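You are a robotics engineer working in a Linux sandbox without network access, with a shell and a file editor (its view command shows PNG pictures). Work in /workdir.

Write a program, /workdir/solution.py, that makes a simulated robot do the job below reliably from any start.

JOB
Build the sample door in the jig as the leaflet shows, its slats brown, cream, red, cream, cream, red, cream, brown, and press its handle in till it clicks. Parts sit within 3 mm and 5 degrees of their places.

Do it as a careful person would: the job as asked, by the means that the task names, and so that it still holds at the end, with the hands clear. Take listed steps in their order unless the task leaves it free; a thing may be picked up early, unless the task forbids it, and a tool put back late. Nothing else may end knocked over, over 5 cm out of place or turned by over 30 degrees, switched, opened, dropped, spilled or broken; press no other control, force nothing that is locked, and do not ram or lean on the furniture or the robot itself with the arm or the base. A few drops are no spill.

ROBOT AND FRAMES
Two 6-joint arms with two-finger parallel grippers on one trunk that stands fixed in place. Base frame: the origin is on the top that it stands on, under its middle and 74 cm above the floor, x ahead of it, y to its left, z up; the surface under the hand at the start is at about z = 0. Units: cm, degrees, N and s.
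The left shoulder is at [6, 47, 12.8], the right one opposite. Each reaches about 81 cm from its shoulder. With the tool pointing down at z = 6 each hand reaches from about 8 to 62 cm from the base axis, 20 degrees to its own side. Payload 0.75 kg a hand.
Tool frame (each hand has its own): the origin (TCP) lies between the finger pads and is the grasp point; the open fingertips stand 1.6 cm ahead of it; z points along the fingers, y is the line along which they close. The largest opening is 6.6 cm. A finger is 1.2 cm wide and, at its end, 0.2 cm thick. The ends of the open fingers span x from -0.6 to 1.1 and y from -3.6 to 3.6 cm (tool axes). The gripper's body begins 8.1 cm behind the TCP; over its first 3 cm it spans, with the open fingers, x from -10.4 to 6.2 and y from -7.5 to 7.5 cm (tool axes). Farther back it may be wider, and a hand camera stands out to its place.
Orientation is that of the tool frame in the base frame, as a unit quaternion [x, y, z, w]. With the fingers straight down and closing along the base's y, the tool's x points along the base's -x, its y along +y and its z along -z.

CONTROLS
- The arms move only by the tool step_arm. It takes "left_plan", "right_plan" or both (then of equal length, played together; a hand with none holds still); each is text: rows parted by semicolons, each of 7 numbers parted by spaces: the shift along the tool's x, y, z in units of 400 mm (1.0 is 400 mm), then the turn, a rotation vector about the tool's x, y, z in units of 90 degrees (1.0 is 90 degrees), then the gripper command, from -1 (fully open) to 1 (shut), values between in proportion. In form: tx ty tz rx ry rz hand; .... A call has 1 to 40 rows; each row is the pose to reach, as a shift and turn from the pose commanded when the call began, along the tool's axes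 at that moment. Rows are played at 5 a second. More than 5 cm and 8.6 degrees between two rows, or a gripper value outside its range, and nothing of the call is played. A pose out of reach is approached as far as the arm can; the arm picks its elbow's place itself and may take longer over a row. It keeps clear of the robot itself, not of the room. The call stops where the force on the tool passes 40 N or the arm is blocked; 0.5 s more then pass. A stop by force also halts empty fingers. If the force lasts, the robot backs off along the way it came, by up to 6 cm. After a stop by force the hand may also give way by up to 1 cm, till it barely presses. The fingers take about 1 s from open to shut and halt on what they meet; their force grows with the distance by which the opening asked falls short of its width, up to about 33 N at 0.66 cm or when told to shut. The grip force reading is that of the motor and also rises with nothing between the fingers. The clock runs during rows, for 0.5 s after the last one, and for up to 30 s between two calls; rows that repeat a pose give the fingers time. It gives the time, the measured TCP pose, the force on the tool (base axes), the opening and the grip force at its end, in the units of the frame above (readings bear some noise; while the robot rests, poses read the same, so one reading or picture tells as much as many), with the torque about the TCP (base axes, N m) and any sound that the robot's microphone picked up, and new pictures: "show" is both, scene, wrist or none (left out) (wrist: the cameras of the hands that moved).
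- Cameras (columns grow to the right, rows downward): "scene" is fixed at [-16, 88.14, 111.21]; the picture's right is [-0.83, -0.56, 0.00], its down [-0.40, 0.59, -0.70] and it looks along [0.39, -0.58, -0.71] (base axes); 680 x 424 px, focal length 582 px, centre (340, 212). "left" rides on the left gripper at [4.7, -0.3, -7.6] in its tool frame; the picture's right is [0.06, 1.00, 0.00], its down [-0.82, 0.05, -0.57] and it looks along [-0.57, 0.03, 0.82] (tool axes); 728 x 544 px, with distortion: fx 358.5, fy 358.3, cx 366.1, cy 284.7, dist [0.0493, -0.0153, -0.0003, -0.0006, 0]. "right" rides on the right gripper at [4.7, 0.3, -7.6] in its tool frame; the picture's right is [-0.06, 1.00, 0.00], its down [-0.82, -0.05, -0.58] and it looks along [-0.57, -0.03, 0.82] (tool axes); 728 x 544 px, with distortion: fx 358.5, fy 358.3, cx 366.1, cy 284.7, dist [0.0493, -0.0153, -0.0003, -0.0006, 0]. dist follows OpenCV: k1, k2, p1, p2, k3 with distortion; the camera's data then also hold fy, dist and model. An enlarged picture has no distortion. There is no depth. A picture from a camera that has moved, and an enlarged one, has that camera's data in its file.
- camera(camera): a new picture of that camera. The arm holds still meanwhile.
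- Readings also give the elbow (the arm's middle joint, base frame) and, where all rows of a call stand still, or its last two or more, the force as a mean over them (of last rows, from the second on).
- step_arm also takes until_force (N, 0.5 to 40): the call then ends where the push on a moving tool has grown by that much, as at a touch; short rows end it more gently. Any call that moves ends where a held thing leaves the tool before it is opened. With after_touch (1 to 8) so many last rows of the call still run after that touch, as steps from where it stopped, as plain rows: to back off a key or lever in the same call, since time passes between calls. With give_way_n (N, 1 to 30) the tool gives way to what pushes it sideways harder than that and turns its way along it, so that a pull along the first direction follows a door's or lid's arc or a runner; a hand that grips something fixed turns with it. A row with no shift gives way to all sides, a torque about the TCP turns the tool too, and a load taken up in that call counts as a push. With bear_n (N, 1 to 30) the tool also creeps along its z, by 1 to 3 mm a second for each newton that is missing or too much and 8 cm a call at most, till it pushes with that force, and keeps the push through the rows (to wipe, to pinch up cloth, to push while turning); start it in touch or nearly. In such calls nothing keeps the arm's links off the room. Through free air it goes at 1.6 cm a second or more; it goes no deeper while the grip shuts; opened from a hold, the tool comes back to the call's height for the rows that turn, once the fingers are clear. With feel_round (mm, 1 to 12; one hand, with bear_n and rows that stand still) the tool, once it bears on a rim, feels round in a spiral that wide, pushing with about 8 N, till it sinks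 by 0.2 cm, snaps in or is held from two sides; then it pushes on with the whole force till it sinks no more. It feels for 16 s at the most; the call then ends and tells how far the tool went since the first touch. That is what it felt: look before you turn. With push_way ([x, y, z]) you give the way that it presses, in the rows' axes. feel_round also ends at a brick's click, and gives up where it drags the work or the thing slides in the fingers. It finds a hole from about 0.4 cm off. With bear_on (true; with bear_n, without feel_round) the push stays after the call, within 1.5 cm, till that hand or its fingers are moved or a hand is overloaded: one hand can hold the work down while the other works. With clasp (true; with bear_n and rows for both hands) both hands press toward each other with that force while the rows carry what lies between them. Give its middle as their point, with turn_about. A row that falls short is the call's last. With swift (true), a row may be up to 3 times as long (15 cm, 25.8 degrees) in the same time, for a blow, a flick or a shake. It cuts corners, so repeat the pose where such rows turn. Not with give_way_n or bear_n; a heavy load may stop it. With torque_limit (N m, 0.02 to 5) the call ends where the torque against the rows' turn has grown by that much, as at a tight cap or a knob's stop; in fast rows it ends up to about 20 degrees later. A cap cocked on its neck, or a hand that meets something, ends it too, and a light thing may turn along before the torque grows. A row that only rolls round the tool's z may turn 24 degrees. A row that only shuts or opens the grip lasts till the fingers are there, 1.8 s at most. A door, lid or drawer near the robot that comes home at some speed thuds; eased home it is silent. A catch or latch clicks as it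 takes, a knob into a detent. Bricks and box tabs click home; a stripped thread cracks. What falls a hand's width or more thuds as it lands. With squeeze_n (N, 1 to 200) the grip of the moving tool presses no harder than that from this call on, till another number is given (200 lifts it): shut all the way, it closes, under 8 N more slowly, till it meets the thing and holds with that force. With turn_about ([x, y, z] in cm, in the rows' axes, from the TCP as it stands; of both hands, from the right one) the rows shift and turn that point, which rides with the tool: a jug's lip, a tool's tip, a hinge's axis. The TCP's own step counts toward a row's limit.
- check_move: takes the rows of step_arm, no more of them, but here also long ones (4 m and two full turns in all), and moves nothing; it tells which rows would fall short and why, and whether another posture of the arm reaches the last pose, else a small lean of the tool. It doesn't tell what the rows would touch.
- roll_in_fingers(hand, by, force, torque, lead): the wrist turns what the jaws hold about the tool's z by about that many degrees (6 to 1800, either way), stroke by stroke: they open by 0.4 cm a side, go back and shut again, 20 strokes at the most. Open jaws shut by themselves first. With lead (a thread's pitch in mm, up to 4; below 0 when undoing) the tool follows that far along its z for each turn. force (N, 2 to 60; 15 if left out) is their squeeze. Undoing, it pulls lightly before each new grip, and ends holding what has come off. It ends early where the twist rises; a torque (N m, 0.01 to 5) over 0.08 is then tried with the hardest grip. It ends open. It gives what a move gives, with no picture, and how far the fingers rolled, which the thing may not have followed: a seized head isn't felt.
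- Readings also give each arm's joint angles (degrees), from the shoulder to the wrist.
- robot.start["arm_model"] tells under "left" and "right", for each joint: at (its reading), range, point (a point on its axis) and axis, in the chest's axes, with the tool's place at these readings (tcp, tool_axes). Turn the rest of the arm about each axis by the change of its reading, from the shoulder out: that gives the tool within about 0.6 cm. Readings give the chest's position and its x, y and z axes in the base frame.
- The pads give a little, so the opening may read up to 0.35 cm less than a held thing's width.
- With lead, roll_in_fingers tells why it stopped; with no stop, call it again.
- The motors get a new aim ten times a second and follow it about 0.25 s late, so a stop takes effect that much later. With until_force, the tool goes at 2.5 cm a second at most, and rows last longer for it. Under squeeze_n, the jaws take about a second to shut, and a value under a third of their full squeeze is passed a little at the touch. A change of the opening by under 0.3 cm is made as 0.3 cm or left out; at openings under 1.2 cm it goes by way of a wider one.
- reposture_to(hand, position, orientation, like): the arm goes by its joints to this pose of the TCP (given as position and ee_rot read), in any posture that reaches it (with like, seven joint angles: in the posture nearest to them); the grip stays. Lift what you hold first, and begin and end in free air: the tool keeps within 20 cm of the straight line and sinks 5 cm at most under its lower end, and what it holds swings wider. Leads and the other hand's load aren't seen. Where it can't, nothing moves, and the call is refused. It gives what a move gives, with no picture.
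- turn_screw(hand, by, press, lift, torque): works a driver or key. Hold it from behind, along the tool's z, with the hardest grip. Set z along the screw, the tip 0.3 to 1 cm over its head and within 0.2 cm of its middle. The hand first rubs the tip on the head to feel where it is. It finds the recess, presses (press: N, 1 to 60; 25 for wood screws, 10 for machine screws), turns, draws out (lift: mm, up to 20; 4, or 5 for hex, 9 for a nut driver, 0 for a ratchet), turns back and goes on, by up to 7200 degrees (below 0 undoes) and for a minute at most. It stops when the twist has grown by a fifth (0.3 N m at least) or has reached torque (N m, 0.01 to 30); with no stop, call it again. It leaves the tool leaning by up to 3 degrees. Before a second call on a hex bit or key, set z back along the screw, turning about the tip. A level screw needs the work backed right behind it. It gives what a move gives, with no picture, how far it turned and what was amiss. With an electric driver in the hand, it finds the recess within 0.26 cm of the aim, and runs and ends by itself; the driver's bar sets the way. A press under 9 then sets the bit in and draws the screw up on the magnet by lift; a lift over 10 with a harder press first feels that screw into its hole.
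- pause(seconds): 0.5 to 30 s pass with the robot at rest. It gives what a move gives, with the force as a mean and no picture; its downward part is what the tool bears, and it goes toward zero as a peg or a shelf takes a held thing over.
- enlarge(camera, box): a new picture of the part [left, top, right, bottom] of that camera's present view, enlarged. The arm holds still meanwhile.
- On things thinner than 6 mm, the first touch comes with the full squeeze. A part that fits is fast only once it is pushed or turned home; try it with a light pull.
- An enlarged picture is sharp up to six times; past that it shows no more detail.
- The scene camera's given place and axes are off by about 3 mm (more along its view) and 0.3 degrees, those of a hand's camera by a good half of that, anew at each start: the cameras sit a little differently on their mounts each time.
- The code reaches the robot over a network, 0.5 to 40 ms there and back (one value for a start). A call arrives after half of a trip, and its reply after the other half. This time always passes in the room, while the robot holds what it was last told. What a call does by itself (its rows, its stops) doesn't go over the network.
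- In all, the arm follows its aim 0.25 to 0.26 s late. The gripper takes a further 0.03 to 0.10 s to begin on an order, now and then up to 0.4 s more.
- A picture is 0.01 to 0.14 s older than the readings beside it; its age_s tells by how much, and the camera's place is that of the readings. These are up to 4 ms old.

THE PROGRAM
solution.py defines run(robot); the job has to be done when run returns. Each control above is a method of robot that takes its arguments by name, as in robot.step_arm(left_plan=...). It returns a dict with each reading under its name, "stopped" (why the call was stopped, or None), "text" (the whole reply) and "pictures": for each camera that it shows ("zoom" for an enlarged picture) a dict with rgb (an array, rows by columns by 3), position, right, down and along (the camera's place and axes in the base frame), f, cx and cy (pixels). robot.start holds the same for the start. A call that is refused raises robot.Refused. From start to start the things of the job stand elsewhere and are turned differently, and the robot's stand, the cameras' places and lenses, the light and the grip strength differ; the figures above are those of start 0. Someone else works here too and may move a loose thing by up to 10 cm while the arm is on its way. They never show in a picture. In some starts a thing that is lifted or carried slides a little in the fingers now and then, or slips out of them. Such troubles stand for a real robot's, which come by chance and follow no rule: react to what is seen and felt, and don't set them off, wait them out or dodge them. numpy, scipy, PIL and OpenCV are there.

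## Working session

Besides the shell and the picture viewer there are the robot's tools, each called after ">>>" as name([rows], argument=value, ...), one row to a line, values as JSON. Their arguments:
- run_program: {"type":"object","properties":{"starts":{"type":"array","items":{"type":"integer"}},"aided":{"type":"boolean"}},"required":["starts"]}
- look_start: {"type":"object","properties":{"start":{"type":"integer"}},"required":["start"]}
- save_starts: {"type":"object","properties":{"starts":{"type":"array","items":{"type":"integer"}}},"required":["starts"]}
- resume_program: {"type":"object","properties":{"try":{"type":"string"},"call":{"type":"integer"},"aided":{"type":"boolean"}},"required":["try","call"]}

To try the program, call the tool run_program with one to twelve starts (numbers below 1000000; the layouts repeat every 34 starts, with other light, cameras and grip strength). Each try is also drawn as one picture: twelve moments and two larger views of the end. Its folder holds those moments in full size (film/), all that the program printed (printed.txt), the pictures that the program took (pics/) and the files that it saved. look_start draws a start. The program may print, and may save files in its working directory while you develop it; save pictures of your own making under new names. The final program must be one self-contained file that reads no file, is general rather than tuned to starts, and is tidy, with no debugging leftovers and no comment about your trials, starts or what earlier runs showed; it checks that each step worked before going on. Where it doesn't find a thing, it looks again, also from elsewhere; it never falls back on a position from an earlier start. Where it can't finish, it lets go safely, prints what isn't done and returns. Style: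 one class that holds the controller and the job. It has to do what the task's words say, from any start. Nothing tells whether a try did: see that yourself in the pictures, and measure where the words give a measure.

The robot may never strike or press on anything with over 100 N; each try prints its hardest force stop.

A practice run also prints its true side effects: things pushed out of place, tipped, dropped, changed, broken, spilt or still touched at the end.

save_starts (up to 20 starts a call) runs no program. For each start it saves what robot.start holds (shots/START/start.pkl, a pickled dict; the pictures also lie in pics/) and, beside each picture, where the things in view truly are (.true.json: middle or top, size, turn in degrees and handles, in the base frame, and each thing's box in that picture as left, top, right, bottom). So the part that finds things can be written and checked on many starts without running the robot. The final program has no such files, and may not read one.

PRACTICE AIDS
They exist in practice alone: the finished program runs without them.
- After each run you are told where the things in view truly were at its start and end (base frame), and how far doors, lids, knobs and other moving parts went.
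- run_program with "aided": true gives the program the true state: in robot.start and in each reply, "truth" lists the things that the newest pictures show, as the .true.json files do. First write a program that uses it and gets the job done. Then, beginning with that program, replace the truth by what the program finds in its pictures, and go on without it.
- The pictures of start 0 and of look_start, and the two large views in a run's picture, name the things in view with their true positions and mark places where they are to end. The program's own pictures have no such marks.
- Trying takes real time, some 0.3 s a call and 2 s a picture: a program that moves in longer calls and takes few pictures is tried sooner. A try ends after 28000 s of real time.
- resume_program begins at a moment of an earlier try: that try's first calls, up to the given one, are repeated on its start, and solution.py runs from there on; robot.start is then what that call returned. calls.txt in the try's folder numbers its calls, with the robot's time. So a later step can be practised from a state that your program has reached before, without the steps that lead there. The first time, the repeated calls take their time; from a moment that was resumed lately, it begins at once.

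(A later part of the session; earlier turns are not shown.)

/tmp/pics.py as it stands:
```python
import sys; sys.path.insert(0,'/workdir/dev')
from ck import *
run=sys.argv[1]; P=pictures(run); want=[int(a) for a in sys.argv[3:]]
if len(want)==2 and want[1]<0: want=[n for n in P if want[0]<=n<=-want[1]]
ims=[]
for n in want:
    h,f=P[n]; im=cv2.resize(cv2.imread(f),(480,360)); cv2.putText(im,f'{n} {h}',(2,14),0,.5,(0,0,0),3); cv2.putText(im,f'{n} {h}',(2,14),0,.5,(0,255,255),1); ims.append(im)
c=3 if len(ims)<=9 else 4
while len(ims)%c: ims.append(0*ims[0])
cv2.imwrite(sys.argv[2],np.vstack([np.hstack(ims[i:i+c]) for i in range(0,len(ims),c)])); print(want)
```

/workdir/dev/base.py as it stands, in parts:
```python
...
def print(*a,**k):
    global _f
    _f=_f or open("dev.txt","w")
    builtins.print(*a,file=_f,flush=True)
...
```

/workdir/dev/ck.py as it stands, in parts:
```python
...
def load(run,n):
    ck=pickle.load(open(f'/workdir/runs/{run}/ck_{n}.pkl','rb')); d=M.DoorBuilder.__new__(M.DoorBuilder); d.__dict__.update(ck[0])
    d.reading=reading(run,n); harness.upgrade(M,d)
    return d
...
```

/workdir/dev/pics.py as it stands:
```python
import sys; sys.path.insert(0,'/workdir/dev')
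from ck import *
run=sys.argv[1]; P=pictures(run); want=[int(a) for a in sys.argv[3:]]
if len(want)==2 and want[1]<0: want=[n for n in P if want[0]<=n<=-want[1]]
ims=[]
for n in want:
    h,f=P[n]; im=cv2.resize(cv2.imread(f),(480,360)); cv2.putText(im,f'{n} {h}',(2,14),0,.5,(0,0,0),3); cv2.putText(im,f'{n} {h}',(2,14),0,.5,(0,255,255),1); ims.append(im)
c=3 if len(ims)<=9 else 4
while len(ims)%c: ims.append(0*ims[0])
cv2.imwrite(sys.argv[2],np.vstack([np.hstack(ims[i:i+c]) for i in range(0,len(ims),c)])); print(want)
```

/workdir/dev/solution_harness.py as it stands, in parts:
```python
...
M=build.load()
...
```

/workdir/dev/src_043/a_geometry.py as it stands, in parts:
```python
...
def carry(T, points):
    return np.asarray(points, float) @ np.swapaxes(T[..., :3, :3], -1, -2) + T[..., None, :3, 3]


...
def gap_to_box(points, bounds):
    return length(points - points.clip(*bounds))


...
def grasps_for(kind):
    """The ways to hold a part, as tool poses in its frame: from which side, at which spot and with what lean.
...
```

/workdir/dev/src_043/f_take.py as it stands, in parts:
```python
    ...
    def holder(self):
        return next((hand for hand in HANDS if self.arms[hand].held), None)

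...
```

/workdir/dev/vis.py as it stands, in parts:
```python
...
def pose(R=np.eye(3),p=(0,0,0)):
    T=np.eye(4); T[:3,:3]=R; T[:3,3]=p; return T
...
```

```bash
cd /workdir; awk '/^STEP 11 left call 564/{p=1} /^STEP 11 left call 581/{p=0} p' runs/043_start111/dev.txt | cut -c1-150 | head -n 80
```

```text
STEP 11 left call 564 t 874.8
  fit 179 call 565 13:1.00 | [ 0.12 -0.08 -0.11 -0.43 -2.21 -0.27] [0. 0. 0. 0. 0. 0.] 0.0s
hand_over ['left'] call 565 t 874.8 real 798
  fit 180 call 567 13:0.62 | [0.83 0.01 0.23 0.14 2.56 0.16] [0. 0. 0. 0. 0. 0.] 0.1s
  fit 181 call 567 10:0.70 | [0.82 0.   0.19 0.17 2.27 0.02] [0. 0. 0. 0. 0. 0.] 0.1s
  fit 182 call 567 10:0.80 | [-0.66  0.01 -0.43  0.38  6.92 -0.02] [0. 0. 0. 0. 0. 0.] 0.0s
  fit 183 call 567 16:0.50 | [-0.25 -0.03 -0.14 -0.44 -4.96  0.4 ] [0. 0. 0. 0. 0. 0.] 0.1s
  fit 184 call 567 12:0.42 | [-0.36  0.09 -0.69  1.21  2.88  0.44] [0. 0. 0. 0. 0. 0.] 0.1s
  fit 185 call 567 17:0.47 | [ 0.36 -0.03 -0.16  0.23  4.86  0.45] [0. 0. 0. 0. 0. 0.] 0.1s
  fit 186 call 567 12:0.67 | [ 1.05  0.03 -0.22  0.63 -5.24  0.58] [0. 0. 0. 0. 0. 0.] 0.1s
  fit 187 call 567 12:0.83 | [ 1.07 -0.    0.12  0.53  0.19 -0.15] [0. 0. 0. 0. 0. 0.] 0.0s
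  fit 188 call 567 12:0.58 | [ 0.68  0.01 -0.36  0.58  1.47  0.18] [0. 0. 0. 0. 0. 0.] 0.1s
  fit 189 call 567 12:0.67 | [ 1.27 -0.02  0.55  0.57 -0.17 -0.15] [0. 0. 0. 0. 0. 0.] 0.1s
  fit 190 call 567 11:0.73 | [-0.36 -0.01  0.25  0.16  3.88  0.06] [0. 0. 0. 0. 0. 0.] 0.1s
  fit 191 call 567 26:0.65 | [ 0.5   0.05  0.95 -0.73 -8.66  0.51] [0. 0. 0. 0. 0. 0.] 0.1s
  fit 192 call 567 12:0.83 | [-0.19  0.   -0.14  0.62 -5.94  0.15] [0. 0. 0. 0. 0. 0.] 0.1s
  fit 193 call 567 28:0.82 | [ 0.23  0.04  1.39 -0.57 -4.68  0.33] [0. 0. 0. 0. 0. 0.] 0.0s
  fit 194 call 571 26:0.46 | [ 0.88 -0.    0.13  0.04  3.46  0.06] [ 0.02  0.1  -0.05 -0.02 -0.01 -0.01] [-0.14 -0.04 -0.03  0.02 -0.1  -0.06] 0.1s
  fit 195 call 571 26:0.58 | [ 1.22  0.01 -0.41  0.55  5.95  0.32] [ 0.01  0.04 -0.03 -0.02 -0.02 -0.02] [-0.07 -0.   -0.   -0.01 -0.06 -0.02] 0.0s
  fit 196 call 571 25:0.68 | [ 0.47 -0.01  0.07  0.07  4.99  0.11] [-0.04 -0.03  0.04  0.01 -0.02 -0.02] [ 0.07 -0.02  0.    0.02  0.1   0.02] 0.0s
  fit 197 call 571 45:0.44 | [-0.07  0.02 -0.4   0.17 -2.48  0.12] [-0.03 -0.03  0.05  0.   -0.   -0.01] [ 0.08 -0.03 -0.    0.01  0.08  0.02] 0.1s
  fit 198 call 571 23:0.26 | [-0.62 -0.01 -0.23  0.06  1.61  0.04] [ 0.03  0.02 -0.03  0.    0.    0.  ] [-0.06  0.02 -0.   -0.02 -0.05 -0.01] 0.0s
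  fit 199 call 571 54:0.41 | [-0.56  0.01  0.34  0.5   6.7   0.3 ] [-0.09  0.12 -0.01 -0.16 -0.12 -0.05] [-0.12 -0.14 -0.02  0.11 -0.13  0.  ] 0.1s
  fit 200 call 571 32:0.56 | [ 0.87 -0.    0.09  0.2  -6.5   0.03] [-0.01  0.01  0.02 -0.01 -0.02 -0.02] [ 0.01 -0.03 -0.02  0.02  0.04  0.01] 0.1s
  fit 201 call 571 31:0.58 | [ 0.77 -0.02  0.49  0.8   4.71 -0.03] [-0.03  0.   -0.03  0.   -0.06 -0.05] [-0.03  0.01  0.04 -0.01  0.    0.  ] 0.1s
  fit 202 call 571 30:0.53 | [  0.94   0.02  -0.43   0.03 -14.42   0.17] [ 0.04 -0.05  0.03  0.01  0.04  0.05] [ 0.08  0.04 -0.02  0.    0.06  0.04] 0
  fit 203 call 571 32:0.44 | [ 0.8   0.02  0.4  -0.4  -3.73  0.05] [ 0.06  0.01 -0.01 -0.    0.02  0.03] [-0.01  0.03 -0.03  0.01 -0.    0.01] 0.1s
  fit 204 call 571 45:0.58 | [-0.29 -0.01 -0.24 -0.4   9.8   0.09] [ 0.06  0.05 -0.03  0.11  0.07  0.05] [-0.09 -0.01 -0.05  0.02  0.01 -0.13] 0.1s
  fit 205 call 571 47:0.38 | [ 0.37  0.    1.13  0.3  -4.51  0.08] [-0.04 -0.    0.03  0.01 -0.03 -0.01] [ 0.03 -0.04 -0.    0.05  0.07 -0.01] 0.1s
  fit 206 call 571 44:0.61 | [-0.91  0.01 -0.24 -0.31 -5.59 -0.13] [ 0.05  0.12 -0.05 -0.01  0.01 -0.  ] [-0.16 -0.04 -0.06  0.02 -0.11 -0.08] 0.1s
  fit 207 call 571 57:0.30 | [ 0.22  0.06  0.72 -1.35 -2.51  0.31] [ 0.03 -0.   -0.01 -0.02  0.02  0.  ] [-0.01  0.03 -0.   -0.03 -0.04  0.02] 0.1s
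PRINT Part 12: the slat isn't made out in the left hand.
  grip l 0.0 -> 1.19 F 33.2 n=2
STEP 11 left call 573 t 889.5
  fit 208 call 574 13:0.62 | [0.81 0.   0.25 0.13 2.45 0.16] [0. 0. 0. 0. 0. 0.] 0.1s
  fit 209 call 574 10:0.80 | [ 1.22  0.01 -0.35  0.31  5.24  0.16] [0. 0. 0. 0. 0. 0.] 0.0s
  fit 210 call 574 10:0.80 | [-0.65  0.01 -0.46  0.31  5.95 -0.1 ] [0. 0. 0. 0. 0. 0.] 0.0s
  fit 211 call 574 18:0.44 | [-0.35  0.03 -0.35  0.5  -3.24  0.06] [0. 0. 0. 0. 0. 0.] 0.0s
  fit 212 call 574 11:0.27 | [-0.7   0.   -0.02 -0.02  2.8   0.01] [0. 0. 0. 0. 0. 0.] 0.0s
  fit 213 call 574 18:0.50 | [ 0.46  0.01  0.54  0.17 -0.09 -0.22] [0. 0. 0. 0. 0. 0.] 0.0s
  fit 214 call 574 13:0.62 | [ 0.9  -0.    0.04  0.01 -6.77  0.06] [0. 0. 0. 0. 0. 0.] 0.1s
  fit 215 call 574 12:0.75 | [ 1.33  0.01 -0.01  0.25  3.25  0.21] [0. 0. 0. 0. 0. 0.] 0.1s
  fit 216 call 574 11:0.73 | [ 0.74 -0.01 -0.33 -0.32 -7.5  -0.11] [0. 0. 0. 0. 0. 0.] 0.0s
  fit 217 call 574 15:0.53 | [ 0.85  0.04  0.4  -0.42  1.9   0.57] [0. 0. 0. 0. 0. 0.] 0.0s
  fit 218 call 574 11:0.82 | [ 0.04  0.   -0.29  0.61  3.24  0.19] [0. 0. 0. 0. 0. 0.] 0.0s
  fit 219 call 574 20:0.55 | [ 1.02 -0.02  0.42  0.59 -0.82  0.03] [0. 0. 0. 0. 0. 0.] 0.0s
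  fit 220 call 574 11:0.73 | [-0.03  0.01 -0.23  0.62 -8.23  0.18] [0. 0. 0. 0. 0. 0.] 0.0s
  fit 221 call 574 23:0.61 | [1.12 0.   0.38 0.24 6.38 0.24] [0. 0. 0. 0. 0. 0.] 0.0s
hand_over ['left'] call 574 t 889.5 real 814
  fit 222 call 576 13:0.77 | [ 0.82 -0.02  0.24 -0.01  2.29 -0.16] [0. 0. 0. 0. 0. 0.] 0.0s
  fit 223 call 576 10:0.80 | [ 1.23 -0.   -0.43  0.12  5.17 -0.09] [0. 0. 0. 0. 0. 0.] 0.0s
  fit 224 call 576 11:0.73 | [-0.79 -0.01  0.08 -0.02  3.52 -0.18] [0. 0. 0. 0. 0. 0.] 0.0s
  fit 225 call 576 15:0.67 | [-0.16 -0.05 -0.08 -0.15 -5.31  0.28] [0. 0. 0. 0. 0. 0.] 0.0s
  fit 226 call 576 11:0.64 | [-0.39  0.03 -0.72  0.43  0.8   0.08] [0. 0. 0. 0. 0. 0.] 0.0s
  fit 227 call 576 14:0.36 | [ 1.11 -0.04  0.01  0.17  6.86  0.68] [0. 0. 0. 0. 0. 0.] 0.0s
  fit 228 call 576 10:0.80 | [ 1.23 -0.   -0.48  0.16 -4.63 -0.06] [0. 0. 0. 0. 0. 0.] 0.0s
  fit 229 call 576 12:0.67 | [ 1.23 -0.03 -0.18  0.4  -0.07 -0.34] [0. 0. 0. 0. 0. 0.] 0.1s
  fit 230 call 576 12:0.58 | [ 0.91 -0.   -0.24  0.29 -5.42 -0.09] [0. 0. 0. 0. 0. 0.] 0.0s
  fit 231 call 576 15:0.67 | [ 0.73  0.06  0.53 -0.99 -1.76  0.66] [0. 0. 0. 0. 0. 0.] 0.0s
  fit 232 call 576 10:0.70 | [ 0.42 -0.   -0.24 -0.05 -6.9  -0.08] [0. 0. 0. 0. 0. 0.] 0.0s
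  fit 233 call 576 18:0.67 | [ 0.61  0.05  0.56 -0.78  2.43  0.76] [0. 0. 0. 0. 0. 0.] 0.0s
  fit 234 call 576 12:0.58 | [-0.22  0.   -0.13  0.51 -5.45  0.15] [0. 0. 0. 0. 0. 0.] 0.0s
  fit 235 call 576 25:0.76 | [ 0.5   0.02  1.2  -0.65  4.87  0.3 ] [0. 0. 0. 0. 0. 0.] 0.0s
  fit 236 call 579 32:0.38 | [ 0.1  -0.   -0.14 -0.02  0.71 -0.08] [ 0.03  0.03 -0.03 -0.03  0.02  0.01] [-0.05  0.01  0.02 -0.03 -0.06 -0.02] 0.1s
  fit 237 call 579 26:0.35 | [ 0.49  0.01 -0.76  0.39  5.42  0.01] [-0.01  0.   -0.01  0.02 -0.01 -0.02] [-0.01 -0.02  0.02 -0.01 -0.01 -0.01] 0.0s
  fit 238 call 579 24:0.17 | [ 0.53 -0.02 -0.32 -0.23 -3.57 -0.09] [-0.   -0.03  0.02  0.01  0.    0.  ] [ 0.03  0.01 -0.01  0.01  0.03  0.02] 0.1s
  fit 239 call 579 25:0.28 | [ 2.54 -0.   -1.04  0.32  7.8   0.11] [-0.02  0.16 -0.11  0.01 -0.03 -0.03] [-0.24 -0.11  0.13 -0.09 -0.24 -0.15] 0.1s
  fit 240 call 579 34:0.09 | [ 1.34 -0.07  0.19 -0.08 -2.01 -0.53] [-0.02  0.03  0.04 -0.14 -0.02  0.03] [ 0.02 -0.04 -0.02  0.04  0.03  0.02] 0.1s
  fit 241 call 579 44:0.36 | [ 0.46 -0.04 -0.41 -0.02 -4.12  0.5 ] [ 0.    0.03 -0.03 -0.13 -0.03  0.  ] [-0.07 -0.02  0.07 -0.05 -0.11 -0.01] 0.1s
  fit 242 call 579 31:0.26 | [-0.01 -0.01 -0.33 -0.24 -8.53 -0.39] [ 0.05  0.03 -0.08  0.06  0.04 -0.02] [-0.09  0.04  0.04 -0.07 -0.12 -0.05] 0.1s
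  fit 243 call 579 30:0.40 | [ 0.47 -0.01 -0.56  0.58  1.89 -0.33] [-0.06  0.04  0.07 -0.15 -0.06  0.03] [ 0.03 -0.08 -0.01  0.07  0.05  0.02] 0.1s
  fit 244 call 579 34:0.32 | [  0.21   0.02  -0.69   0.77 -12.46   0.21] [ 0.05 -0.12  0.05 -0.03  0.02  0.01] [ 0.15  0.12 -0.1   0.04  0.15  0.13] 0
  fit 245 call 579 35:0.37 | [ 0.29  0.04  0.09 -0.32 -3.29  0.52] [-0.02 -0.01  0.03 -0.02 -0.01  0.01] [ 0.04 -0.01 -0.02  0.03  0.04  0.02] 0.0s
  fit 246 call 579 33:0.36 | [-0.11 -0.01 -0.66 -0.36 -5.62 -0.09] [ 0.03  0.02 -0.03  0.01  0.04  0.02] [-0.04  0.02  0.01 -0.02 -0.06 -0.03] 0.1s
  fit 247 call 579 37:0.35 | [ 0.5   0.02 -0.13 -0.06  2.81  0.43] [ 0.    0.    0.01 -0.07 -0.01  0.01] [ 0.   -0.    0.   -0.   -0.    0.02] 0.1s
  fit 248 call 579 37:0.41 | [-0.14 -0.01 -0.8  -0.72 -3.03 -0.12] [ 0.07  0.05 -0.01 -0.22 -0.    0.05] [-0.03  0.05 -0.05  0.   -0.03  0.04] 0.1s
  fit 249 call 579 48:0.38 | [-0.36  0.02  0.77 -0.19  6.55  0.05] [-0.04 -0.04  0.07  0.02 -0.01  0.02] [ 0.1  -0.02 -0.06  0.08  0.14  0.03] 0.1s
PRINT Part 12: the slat isn't made out in the left hand.
  grip l 0.0 -> 1.19 F 33.1 n=2
```

```bash
cd /workdir/dev; python pics.py 043_start111 /tmp/m2.png 560 -582
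```

```text
[560, 565, 567, 570, 571, 574, 576, 578, 579, 582]
```

View /tmp/m2.png

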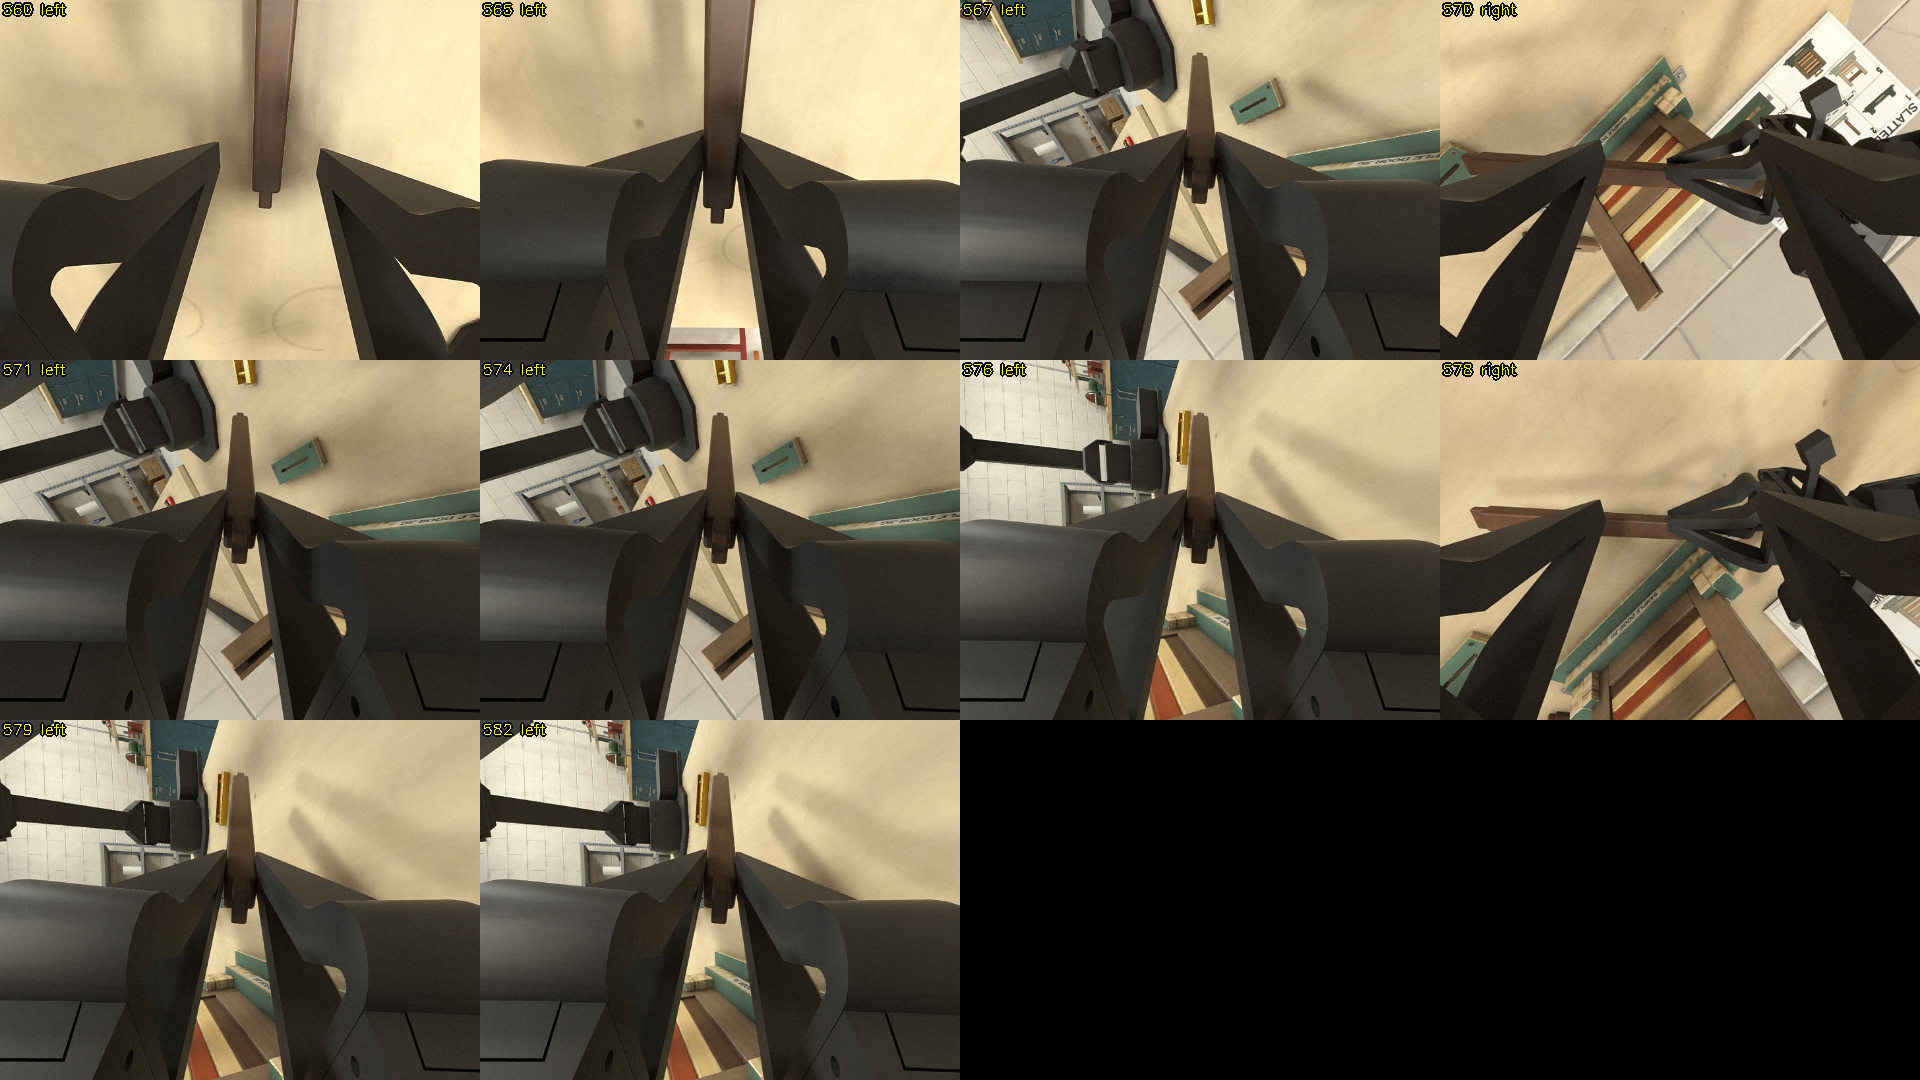

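```bash
cd /workdir; cat > /tmp/cnt.py <<'E'
import glob,re,collections
for path in sorted(glob.glob('/workdir/runs/04[0-3]*')):
    F=collections.defaultdict(list); step=None; S={}
    for l in open(path+'/dev.txt',errors='ignore'):
        m=re.match(r"(\w+) (\[.*\]) call (\d+)",l) or re.match(r"(STEP) (\d+ \w+) call (\d+)",l)
        if m: step=m[1]+m[2]
        m=re.match(r"  fit (\d+) call (\d+) (\d+):([\d.]+)",l)
        if m: F[int(m[2])].append((int(m[3]),float(m[4]))); S[int(m[2])]=step
    for n,f in F.items():
        if len(f)>2 and not S[n] is None and S[n].startswith(('STEP','hand_over','watch','put_down')) and 'None' not in S[n] and not ('111' in path and n>560):
            mer=[(a*b+1)/(a+2)-0.04*min(k,2.5) for k,(a,b) in enumerate(f)]
            k=max(range(len(f)),key=lambda k:mer[k])
            print(path[-12:],n,S[n],len(f),'first',f[0],'best',k,f[k],round(mer[k],2))
E
python /tmp/cnt.py
```

```text
Traceback (most recent call last):
  File "/tmp/cnt.py", line 4, in <module>
    for l in open(path+'/dev.txt',errors='ignore'):
             ~~~~^^^^^^^^^^^^^^^^^^^^^^^^^^^^^^^^^
FileNotFoundError: [Errno 2] No such file or directory: '/workdir/runs/040_start97/dev.txt'
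```

```bash
cd /workdir; sed -i "s#glob.glob('/workdir/runs/04\[0-3\]\*')#[p[:-8] for p in glob.glob('/workdir/runs/03[5-9]*/dev.txt')+glob.glob('/workdir/runs/04*/dev.txt')]#" /tmp/cnt.py; python /tmp/cnt.py
```

```text
/035_start84 250 STEP2 right 14 first (13, 0.77) best 0 (13, 0.77) 0.73
/035_start84 528 STEP8 left 14 first (12, 0.83) best 0 (12, 0.83) 0.78
/035_start85 488 hand_over['left'] 14 first (35, 0.74) best 2 (36, 0.89) 0.79
/035_start86 381 STEP4 right 14 first (13, 0.77) best 7 (14, 0.93) 0.78
/035_start86 476 hand_over['left'] 14 first (45, 0.8) best 0 (45, 0.8) 0.79
/035_start86 486 STEP6 right 3 first (28, 0.79) best 2 (29, 0.93) 0.82
/035_start86 603 STEP8 right 14 first (19, 0.74) best 2 (21, 0.9) 0.79
/035_start87 325 STEP4 right 14 first (20, 0.75) best 3 (19, 0.89) 0.75
/035_start88 305 STEP4 right 14 first (23, 0.78) best 0 (23, 0.78) 0.76
/035_start88 594 STEP9 right 9 first (22, 0.77) best 8 (22, 0.95) 0.81
/035_start88 832 STEP13 right 14 first (60, 0.73) best 9 (54, 0.87) 0.76
/035_start88 836 watch['handle'] 6 first (95, 0.79) best 5 (50, 0.94) 0.82
/035_start88 839 watch['handle'] 14 first (81, 0.77) best 0 (81, 0.77) 0.76
/035_start88 842 watch['handle'] 14 first (66, 0.79) best 0 (66, 0.79) 0.78
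/035_start88 845 watch['handle'] 14 first (70, 0.64) best 4 (91, 0.82) 0.71
/035_start88 853 watch['handle'] 14 first (91, 0.8) best 0 (91, 0.8) 0.79
/037_start86 735 STEP10 right 14 first (22, 0.77) best 0 (22, 0.77) 0.75
039_start100 628 STEP10 left 14 first (13, 0.69) best 10 (13, 0.92) 0.76
039_start100 630 hand_over['left'] 10 first (13, 0.85) best 9 (17, 1.0) 0.85
039_start102 258 STEP4 right 3 first (19, 0.79) best 2 (19, 0.95) 0.83
/039_start91 241 STEP4 left 14 first (17, 0.76) best 7 (17, 0.94) 0.79
/039_start91 247 hand_over['left'] 3 first (46, 0.8) best 2 (52, 0.94) 0.84
/039_start91 350 STEP6 right 4 first (21, 0.76) best 3 (24, 1.0) 0.86
/039_start91 355 watch['slat'] 3 first (68, 0.76) best 2 (66, 0.92) 0.83
/039_start91 662 STEP13 right 14 first (36, 0.75) best 1 (43, 0.84) 0.78
/039_start92 265 STEP4 right 14 first (23, 0.74) best 1 (24, 0.83) 0.76
/039_start93 621 STEP10 right 10 first (22, 0.82) best 9 (30, 0.97) 0.84
/039_start94 212 STEP3 left 3 first (14, 0.79) best 2 (12, 1.0) 0.85
/039_start94 644 STEP12 right 14 first (20, 0.8) best 0 (20, 0.8) 0.77
/039_start95 338 STEP5 right 3 first (20, 0.8) best 2 (30, 1.0) 0.89
/039_start95 696 STEP13 left 14 first (58, 0.74) best 1 (57, 0.82) 0.77
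/039_start96 532 STEP10 left 4 first (15, 0.8) best 3 (15, 1.0) 0.84
/039_start96 535 STEP10 left 14 first (15, 0.73) best 3 (15, 0.93) 0.78
/039_start96 559 STEP10 right 11 first (22, 0.77) best 10 (22, 0.95) 0.81
/039_start97 239 STEP4 left 14 first (13, 0.69) best 8 (15, 0.8) 0.66
/039_start97 797 STEP13 right 14 first (36, 0.81) best 0 (36, 0.81) 0.79
/039_start97 810 watch['handle'] 14 first (79, 0.59) best 0 (79, 0.59) 0.59
/039_start97 1016 watch['handle'] 14 first (76, 0.47) best 2 (74, 0.57) 0.49
/039_start98 183 STEP2 right 14 first (41, 0.34) best 5 (22, 0.82) 0.69
/039_start98 185 hand_over['right'] 14 first (39, 0.44) best 5 (20, 0.85) 0.72
/039_start98 189 hand_over['right'] 14 first (63, 0.51) best 3 (50, 0.84) 0.73
/039_start98 517 watch['slat'] 14 first (68, 0.81) best 0 (68, 0.81) 0.8
/039_start98 786 watch['handle'] 14 first (68, 0.78) best 0 (68, 0.78) 0.77
043_start103 296 STEP4 left 14 first (15, 0.8) best 9 (16, 0.94) 0.79
043_start103 416 STEP6 right 14 first (21, 0.81) best 0 (21, 0.81) 0.78
043_start104 258 STEP4 left 14 first (15, 0.8) best 0 (15, 0.8) 0.76
043_start104 566 hand_over['left'] 7 first (12, 0.75) best 6 (12, 1.0) 0.83
043_start104 641 watch['slotted rail'] 14 first (59, 0.8) best 0 (59, 0.8) 0.79
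043_start106 297 STEP6 right 14 first (24, 0.75) best 0 (24, 0.75) 0.73
043_start107 332 hand_over['left'] 14 first (35, 0.8) best 0 (35, 0.8) 0.78
043_start107 552 STEP10 right 4 first (20, 0.8) best 3 (19, 0.95) 0.81
043_start108 680 watch['handle'] 14 first (94, 0.8) best 0 (94, 0.8) 0.79
043_start108 683 watch['handle'] 14 first (94, 0.79) best 0 (94, 0.79) 0.78
043_start111 336 STEP6 right 14 first (20, 0.75) best 1 (22, 0.86) 0.79
043_start113 287 STEP5 right 3 first (21, 0.81) best 2 (18, 1.0) 0.87
```

```bash
cd /workdir/dev; cat t_slot2.py; echo ------; cat t_slot3.py; ls -la slot.pkl
```

```text
from ck import *
import re,os
X,Y=np.linspace(-7,7,57),np.linspace(-.9,.9,61)
def patch(view,pose):
    spots=M.carry(pose,[(x,y,1.5) for y in Y for x in X]); px=M.project(view,spots); eye=view.pose[:3,3]
    seen=(M.in_picture(view,px)&~M.hidden(M.screens_of(view,[]),spots,eye)).reshape(len(Y),-1)
    return dict(tone=M.sample(view.tone,px.reshape(len(Y),-1,2)),seen=seen,facing=M.unit(eye-pose[:3,3])@pose[:3,2],scale=M.length(px[0]-px[len(X)*10])/0.3)
out=[]
for run in sorted(os.listdir('/workdir/runs')):
    if run[:3] not in('023','026','029','035','039','043'): continue
    try: P=pictures(run); C=calls(run)
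    except Exception as e: print(run,'skip'); continue
    log=open(f'/workdir/runs/{run}/dev.txt').read(); cks=[int(f.split('_')[-1][:-4]) for f in glob.glob(f'/workdir/runs/{run}/ck_*.pkl')]
    if not cks: continue
    for m in re.finditer(r"^pick \['(rail|slotted rail)'\] call (\d+)",log,re.M):
        kind,n=m.group(1),int(m.group(2)); d=load(run,max(c for c in cks if c<=n))
        for k in [k for k in sorted(P) if k>n][:2]:
            if 'zoom' not in P[k][1]: continue
            v=view_at(d,run,k,P,C); t=d.tool(v.hand)[:2,3]
            parts=[p for p in d.loose if p.kind==kind and M.length(p.pose[:2,3]-t)<14]
            if not parts: continue
            p=min(parts,key=lambda p:M.length(p.pose[:2,3]-t)); seen=M.Record(shape=p.shape,pose=p.pose)
            M.fit_edges([v],[seen],[o for o in d.things() if o is not p],[d.camera_freedom(v),M.freedom([seen],M.shift(*p.pose[:3,3]),[.6,.6,.02,.2,.2,3.6])])
            pose=seen.pose if seen.pose[2,2]>-.5 else seen.pose@M.turn('x',180)
            if seen.found>.55: out.append(dict(patch(v,pose),kind=kind,run=run,call=k,how='pick',found=seen.found))
    for m in re.finditer(r"^watch \['(rail|slotted rail)'\] call (\d+)",log,re.M):
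        kind,n=m.group(1),int(m.group(2)); d=load(run,max(c for c in cks if c<=n)); hand=d.holder()
        if hand is None: continue
        ks=[k for k in sorted(P) if k>n][:4]
        for a,b in(ks[:2],ks[2:]):
            if 'zoom' not in P[a][1] or P[b][0]!=hand: break
            v=view_at(d,run,a,P,C); view_at(d,run,b,P,C)
            try: pose=d.sight_held(hand,1.0,v,*d.door_play())
            except M.Setback: break
            if pose is None: break
            out.append(dict(patch(v,pose if pose[2,2]>0 else pose@M.turn('x',180)),kind=kind,run=run,call=a,how='watch',found=1))
    print(run,len(out),flush=True)
pickle.dump(out,open('/workdir/dev/slot.pkl','wb'))
------
import pickle,numpy as np,cv2,collections
O=pickle.load(open('slot.pkl','rb')); X,Y=np.linspace(-7,7,57),np.linspace(-.9,.9,61)
def measure(o):
    iy=np.rint((np.linspace(-.6,.6,13)+.9)/.03).astype(int); ix=np.rint((np.linspace(-2.7,2.7,10)+7)/.25).astype(int)
    t,s=o['tone'][iy][:,ix],o['seen'][iy][:,ix].all(0)
    if s.sum()<3 or o['facing']<.3: return None
    t=t[:,s]; m=t[4:-4]
    return np.sqrt(max(np.median(((m-t[:-8])*(m-t[8:])).sum(-1)/(m**2).sum(-1),1).max(),0))
for how in('pick','watch'):
  for kind in('rail','slotted rail'):
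    R=[(measure(o),o) for o in O if o['kind']==kind and o['how']==how]; n=len(R); R=[r for r in R if r[0] is not None]
    S=sorted(R,key=lambda r:r[0],reverse=kind=='rail')
    print(how,kind,len(R),'of',n,' '.join(f"{m:.3f}({o['run'][9:]}:{o['call']})" for m,o in S[:10]))
-rw-r--r-- 1 agent agent 15787749 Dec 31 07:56 slot.pkl
```

```bash
cd /workdir/dev; python t_slot3.py
```

```text
pick rail 112 of 116 0.041(102:397) 0.036(108:137) 0.029(100:407) 0.027(100:405) 0.026(109:359) 0.025(112:143) 0.024(93:378) 0.024(98:443) 0.024(91:371) 0.024(110:181)
pick slotted rail 73 of 74 0.115(104:608) 0.115(104:608) 0.128(104:599) 0.130(104:602) 0.130(104:605) 0.132(104:602) 0.138(104:605) 0.195(104:611) 0.465(100:719) 0.498(100:721)
watch rail 84 of 110 1.325(65:904) 1.164(65:900) 0.033(104:194) 0.031(109:388) 0.027(104:191) 0.025(96:407) 0.024(91:411) 0.023(105:570) 0.021(96:400) 0.020(92:190)
watch slotted rail 38 of 48 0.006(104:634) 0.012(104:637) 0.433(103:705) 0.485(106:560) 0.591(107:657) 0.640(92:640) 0.644(103:709) 0.656(105:781) 0.680(99:732) 0.749(100:748)
```

View /tmp/m1.png

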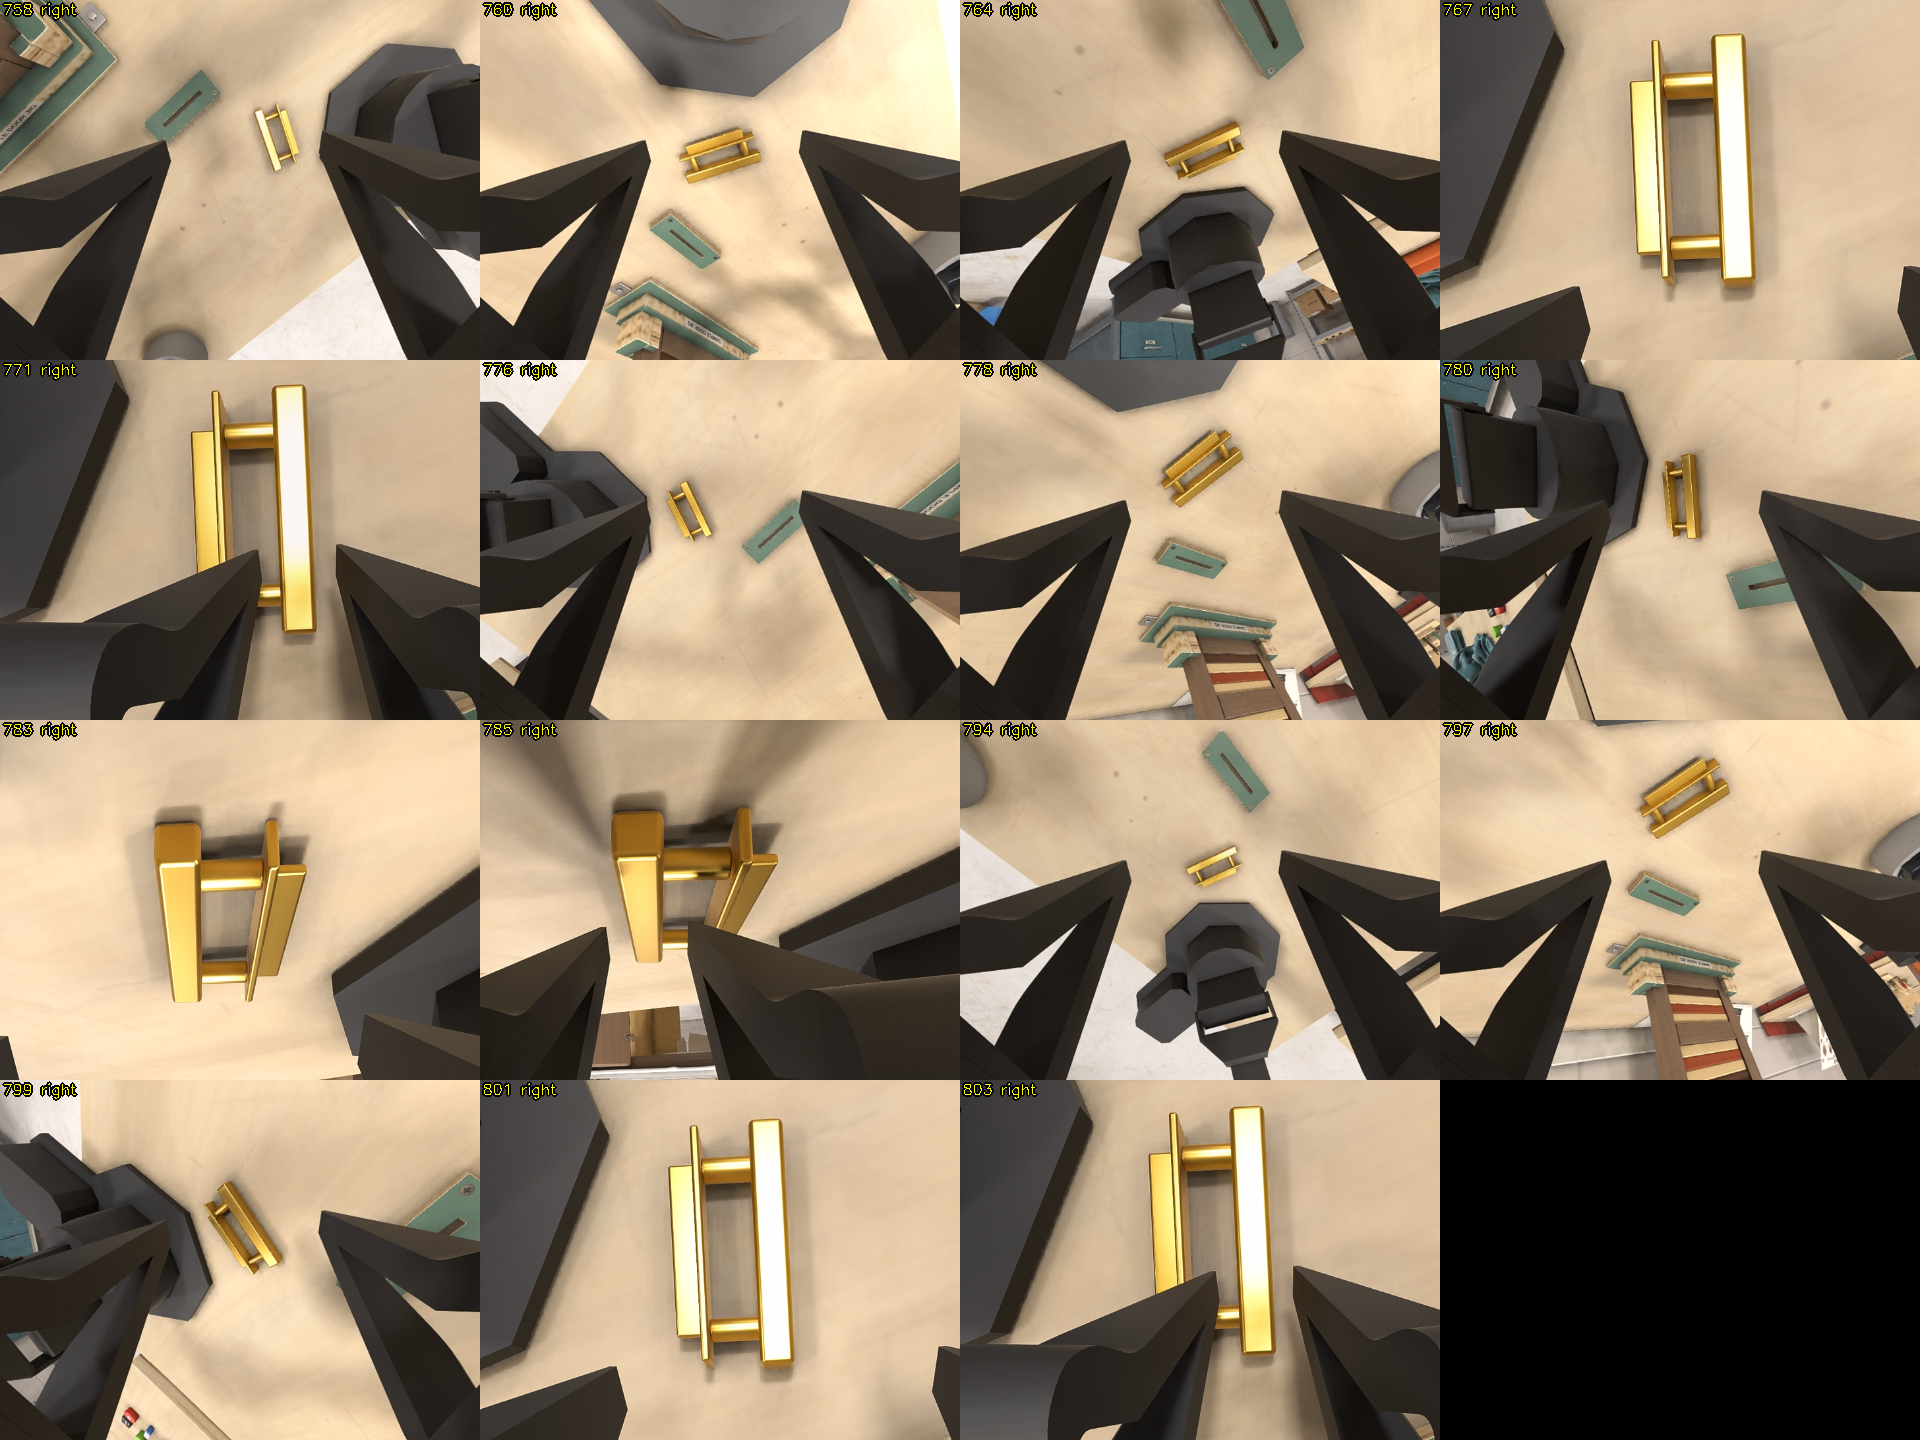

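```bash
cd /workdir/dev; cat > /tmp/hg.py <<'E'
import sys; sys.path.insert(0,'/workdir/dev')
from ck import *
# finger as a tapered solid, sampled
def pts(opening):
    P=[]
    for b in np.linspace(0,5,51):
        for x in np.linspace(0.1-0.424*b,1.1+0.273*b,15):
            for y in (0,min(0.15+0.33*b,2)):
                for s in(1,-1): P.append((x,s*(opening/2+y),1.6-b))
    return np.array(P)
for g in M.grasps_for('handle'):
    if g.side!=1: continue
    out=[]
    for o in(2.3,1.2):
        p=M.carry(g.pose,pts(o)); inside=(p[:,2]<.95)&(p[:,2]>-.9)
        post=(np.hypot(abs(p[:,0])-2.8,p[:,1])-.4)[inside].min()
        plate=M.gap_to_box(p,M.box(4,.69,(-1.14,-.87))).min()
        out+= [post,plate]
    print(g.spot,g.lean,'flip',int(g.pose[0,0]>0),np.round(out,2))
d=load('043_start103',max(c for c in [int(f.split('_')[-1][:-4]) for f in glob.glob('/workdir/runs/043_start103/ck_*.pkl')] if c<=812))
print(d.holder())
E
python /tmp/hg.py; grep -n "pick \['handle\|STOP\|^STEP 13" ../runs/043_start103/dev.txt | cut -c1-260
```

```text
-1 -45 flip 1 [-0.08  0.12 -0.08  0.59]
-1 -45 flip 0 [0.16 0.28 0.16 0.74]
-1 -35 flip 1 [0.23 0.35 0.23 0.83]
-1 -35 flip 0 [0.46 0.44 0.46 0.93]
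-1 -25 flip 1 [0.52 0.49 0.52 0.99]
-1 -25 flip 0 [0.73 0.53 0.73 1.04]
-1 -12 flip 1 [0.86 0.59 0.86 1.1 ]
-1 -12 flip 0 [1.03 0.6  1.03 1.12]
-1 0 flip 1 [0.65 0.63 0.65 1.16]
-1 0 flip 0 [0.75 0.63 0.75 1.16]
-1 12 flip 1 [0.37 0.6  0.37 1.12]
-1 12 flip 0 [0.41 0.59 0.41 1.1 ]
-1 25 flip 1 [0.49 0.53 0.49 1.04]
-1 25 flip 0 [0.49 0.49 0.49 0.99]
-1 35 flip 1 [0.6  0.44 0.6  0.93]
-1 35 flip 0 [0.6  0.35 0.6  0.83]
-1 45 flip 1 [0.74 0.28 0.74 0.74]
-1 45 flip 0 [0.67 0.12 0.67 0.55]
0 -45 flip 1 [0.3  0.12 0.3  0.55]
0 -45 flip 0 [0.66 0.28 0.66 0.74]
0 -35 flip 1 [0.76 0.35 0.76 0.83]
0 -35 flip 0 [1.1  0.44 1.1  0.93]
0 -25 flip 1 [1.19 0.49 1.19 0.99]
0 -25 flip 0 [1.49 0.53 1.49 1.04]
0 -12 flip 1 [1.41 0.59 1.41 1.1 ]
0 -12 flip 0 [1.36 0.6  1.36 1.12]
0 0 flip 1 [1.57 0.63 1.57 1.16]
0 0 flip 0 [1.57 0.63 1.57 1.16]
0 12 flip 1 [1.36 0.6  1.36 1.12]
0 12 flip 0 [1.41 0.59 1.41 1.1 ]
0 25 flip 1 [1.49 0.53 1.49 1.04]
0 25 flip 0 [1.19 0.49 1.19 0.99]
0 35 flip 1 [1.1  0.44 1.1  0.93]
0 35 flip 0 [0.76 0.35 0.76 0.83]
0 45 flip 1 [0.66 0.28 0.66 0.74]
0 45 flip 0 [0.3  0.12 0.3  0.55]
1 -45 flip 1 [0.67 0.12 0.67 0.55]
1 -45 flip 0 [0.74 0.28 0.74 0.74]
1 -35 flip 1 [0.6  0.35 0.6  0.83]
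1 -35 flip 0 [0.6  0.44 0.6  0.93]
1 -25 flip 1 [0.49 0.49 0.49 0.99]
1 -25 flip 0 [0.49 0.53 0.49 1.04]
1 -12 flip 1 [0.41 0.59 0.41 1.1 ]
1 -12 flip 0 [0.37 0.6  0.37 1.12]
1 0 flip 1 [0.75 0.63 0.75 1.16]
1 0 flip 0 [0.65 0.63 0.65 1.16]
1 12 flip 1 [1.03 0.6  1.03 1.12]
1 12 flip 0 [0.86 0.59 0.86 1.1 ]
1 25 flip 1 [0.73 0.53 0.73 1.04]
1 25 flip 0 [0.52 0.49 0.52 0.99]
1 35 flip 1 [0.46 0.44 0.46 0.93]
1 35 flip 0 [0.23 0.35 0.23 0.83]
1 45 flip 1 [0.16 0.28 0.16 0.74]
1 45 flip 0 [-0.08  0.12 -0.08  0.59]
None
114:pick ['handle'] call 106 t 225.2 real 150
119:  STOP right call 113 [105.   5. 136. -18.  72. -18.] [  6. -29.   2.] stopped in row 4 (right hand): the force on the tool passed its limit at 60 N (the readings are from after the stop); the commanded pose is now the measured one ['stopped in row 4 (righ
136:pick ['handle'] call 121 t 253.5 real 169
142:  STOP right call 128 [109.   8. 135. -21.  78. 168.] [  7. -30.   3.] stopped in row 5 (right hand): the force on the tool passed its limit at 55 N (the readings are from after the stop); the commanded pose is now the measured one ['stopped in row 5 (righ
339:  STOP left call 383 [-40.   9. 111.   4.  58.  53.] [35. 25.  7.] stopped in row 6 (left hand): the held thing left the tool; the commanded pose is now the measured one ['stopped in row 6 (left hand): the held thing left the tool; the commanded pose is no
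580:STEP 13 None call 745 t 1152.8
584:STEP 13 None call 746 t 1152.8
590:STEP 13 None call 756 t 1173.8
604:pick ['handle'] call 764 t 1195.9 real 1104
610:  STOP right call 772 [ 21.   7. 139.  24.  69.  27.] [ 19. -33.   2.] stopped in row 5 (right hand): the force on the tool passed its limit at 43 N (the readings are from after the stop); the commanded pose is now the measured one ['stopped in row 5 (righ
612:STEP 13 None call 774 t 1215.3
627:pick ['handle'] call 780 t 1226.7 real 1124
634:  STOP right call 790 [  21.    1.  136.   25.   83. -152.] [ 17. -33.   7.] stopped in row 6 (right hand): the held thing left the tool; the commanded pose is now the measured one ['stopped in row 6 (right hand): the held thing left the tool; the commande
637:STEP 13 None call 791 t 1245.7
652:pick ['handle'] call 799 t 1262.6 real 1146
659:STEP 13 right call 808 t 1276.2
662:  STOP right call 811 [ 40. -11. 124. -56.  64. -56.] [ 39. -37.  19.] stopped in row 25 (right hand): the held thing left the tool; the commanded pose is now the measured one ['heard: thud', 'stopped in row 25 (right hand): the held thing left the tool; t
665:STEP 13 None call 812 t 1286.6
680:pick ['handle'] call 820 t 1300.5 real 1173
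686:STEP 13 right call 830 t 1314.6
```

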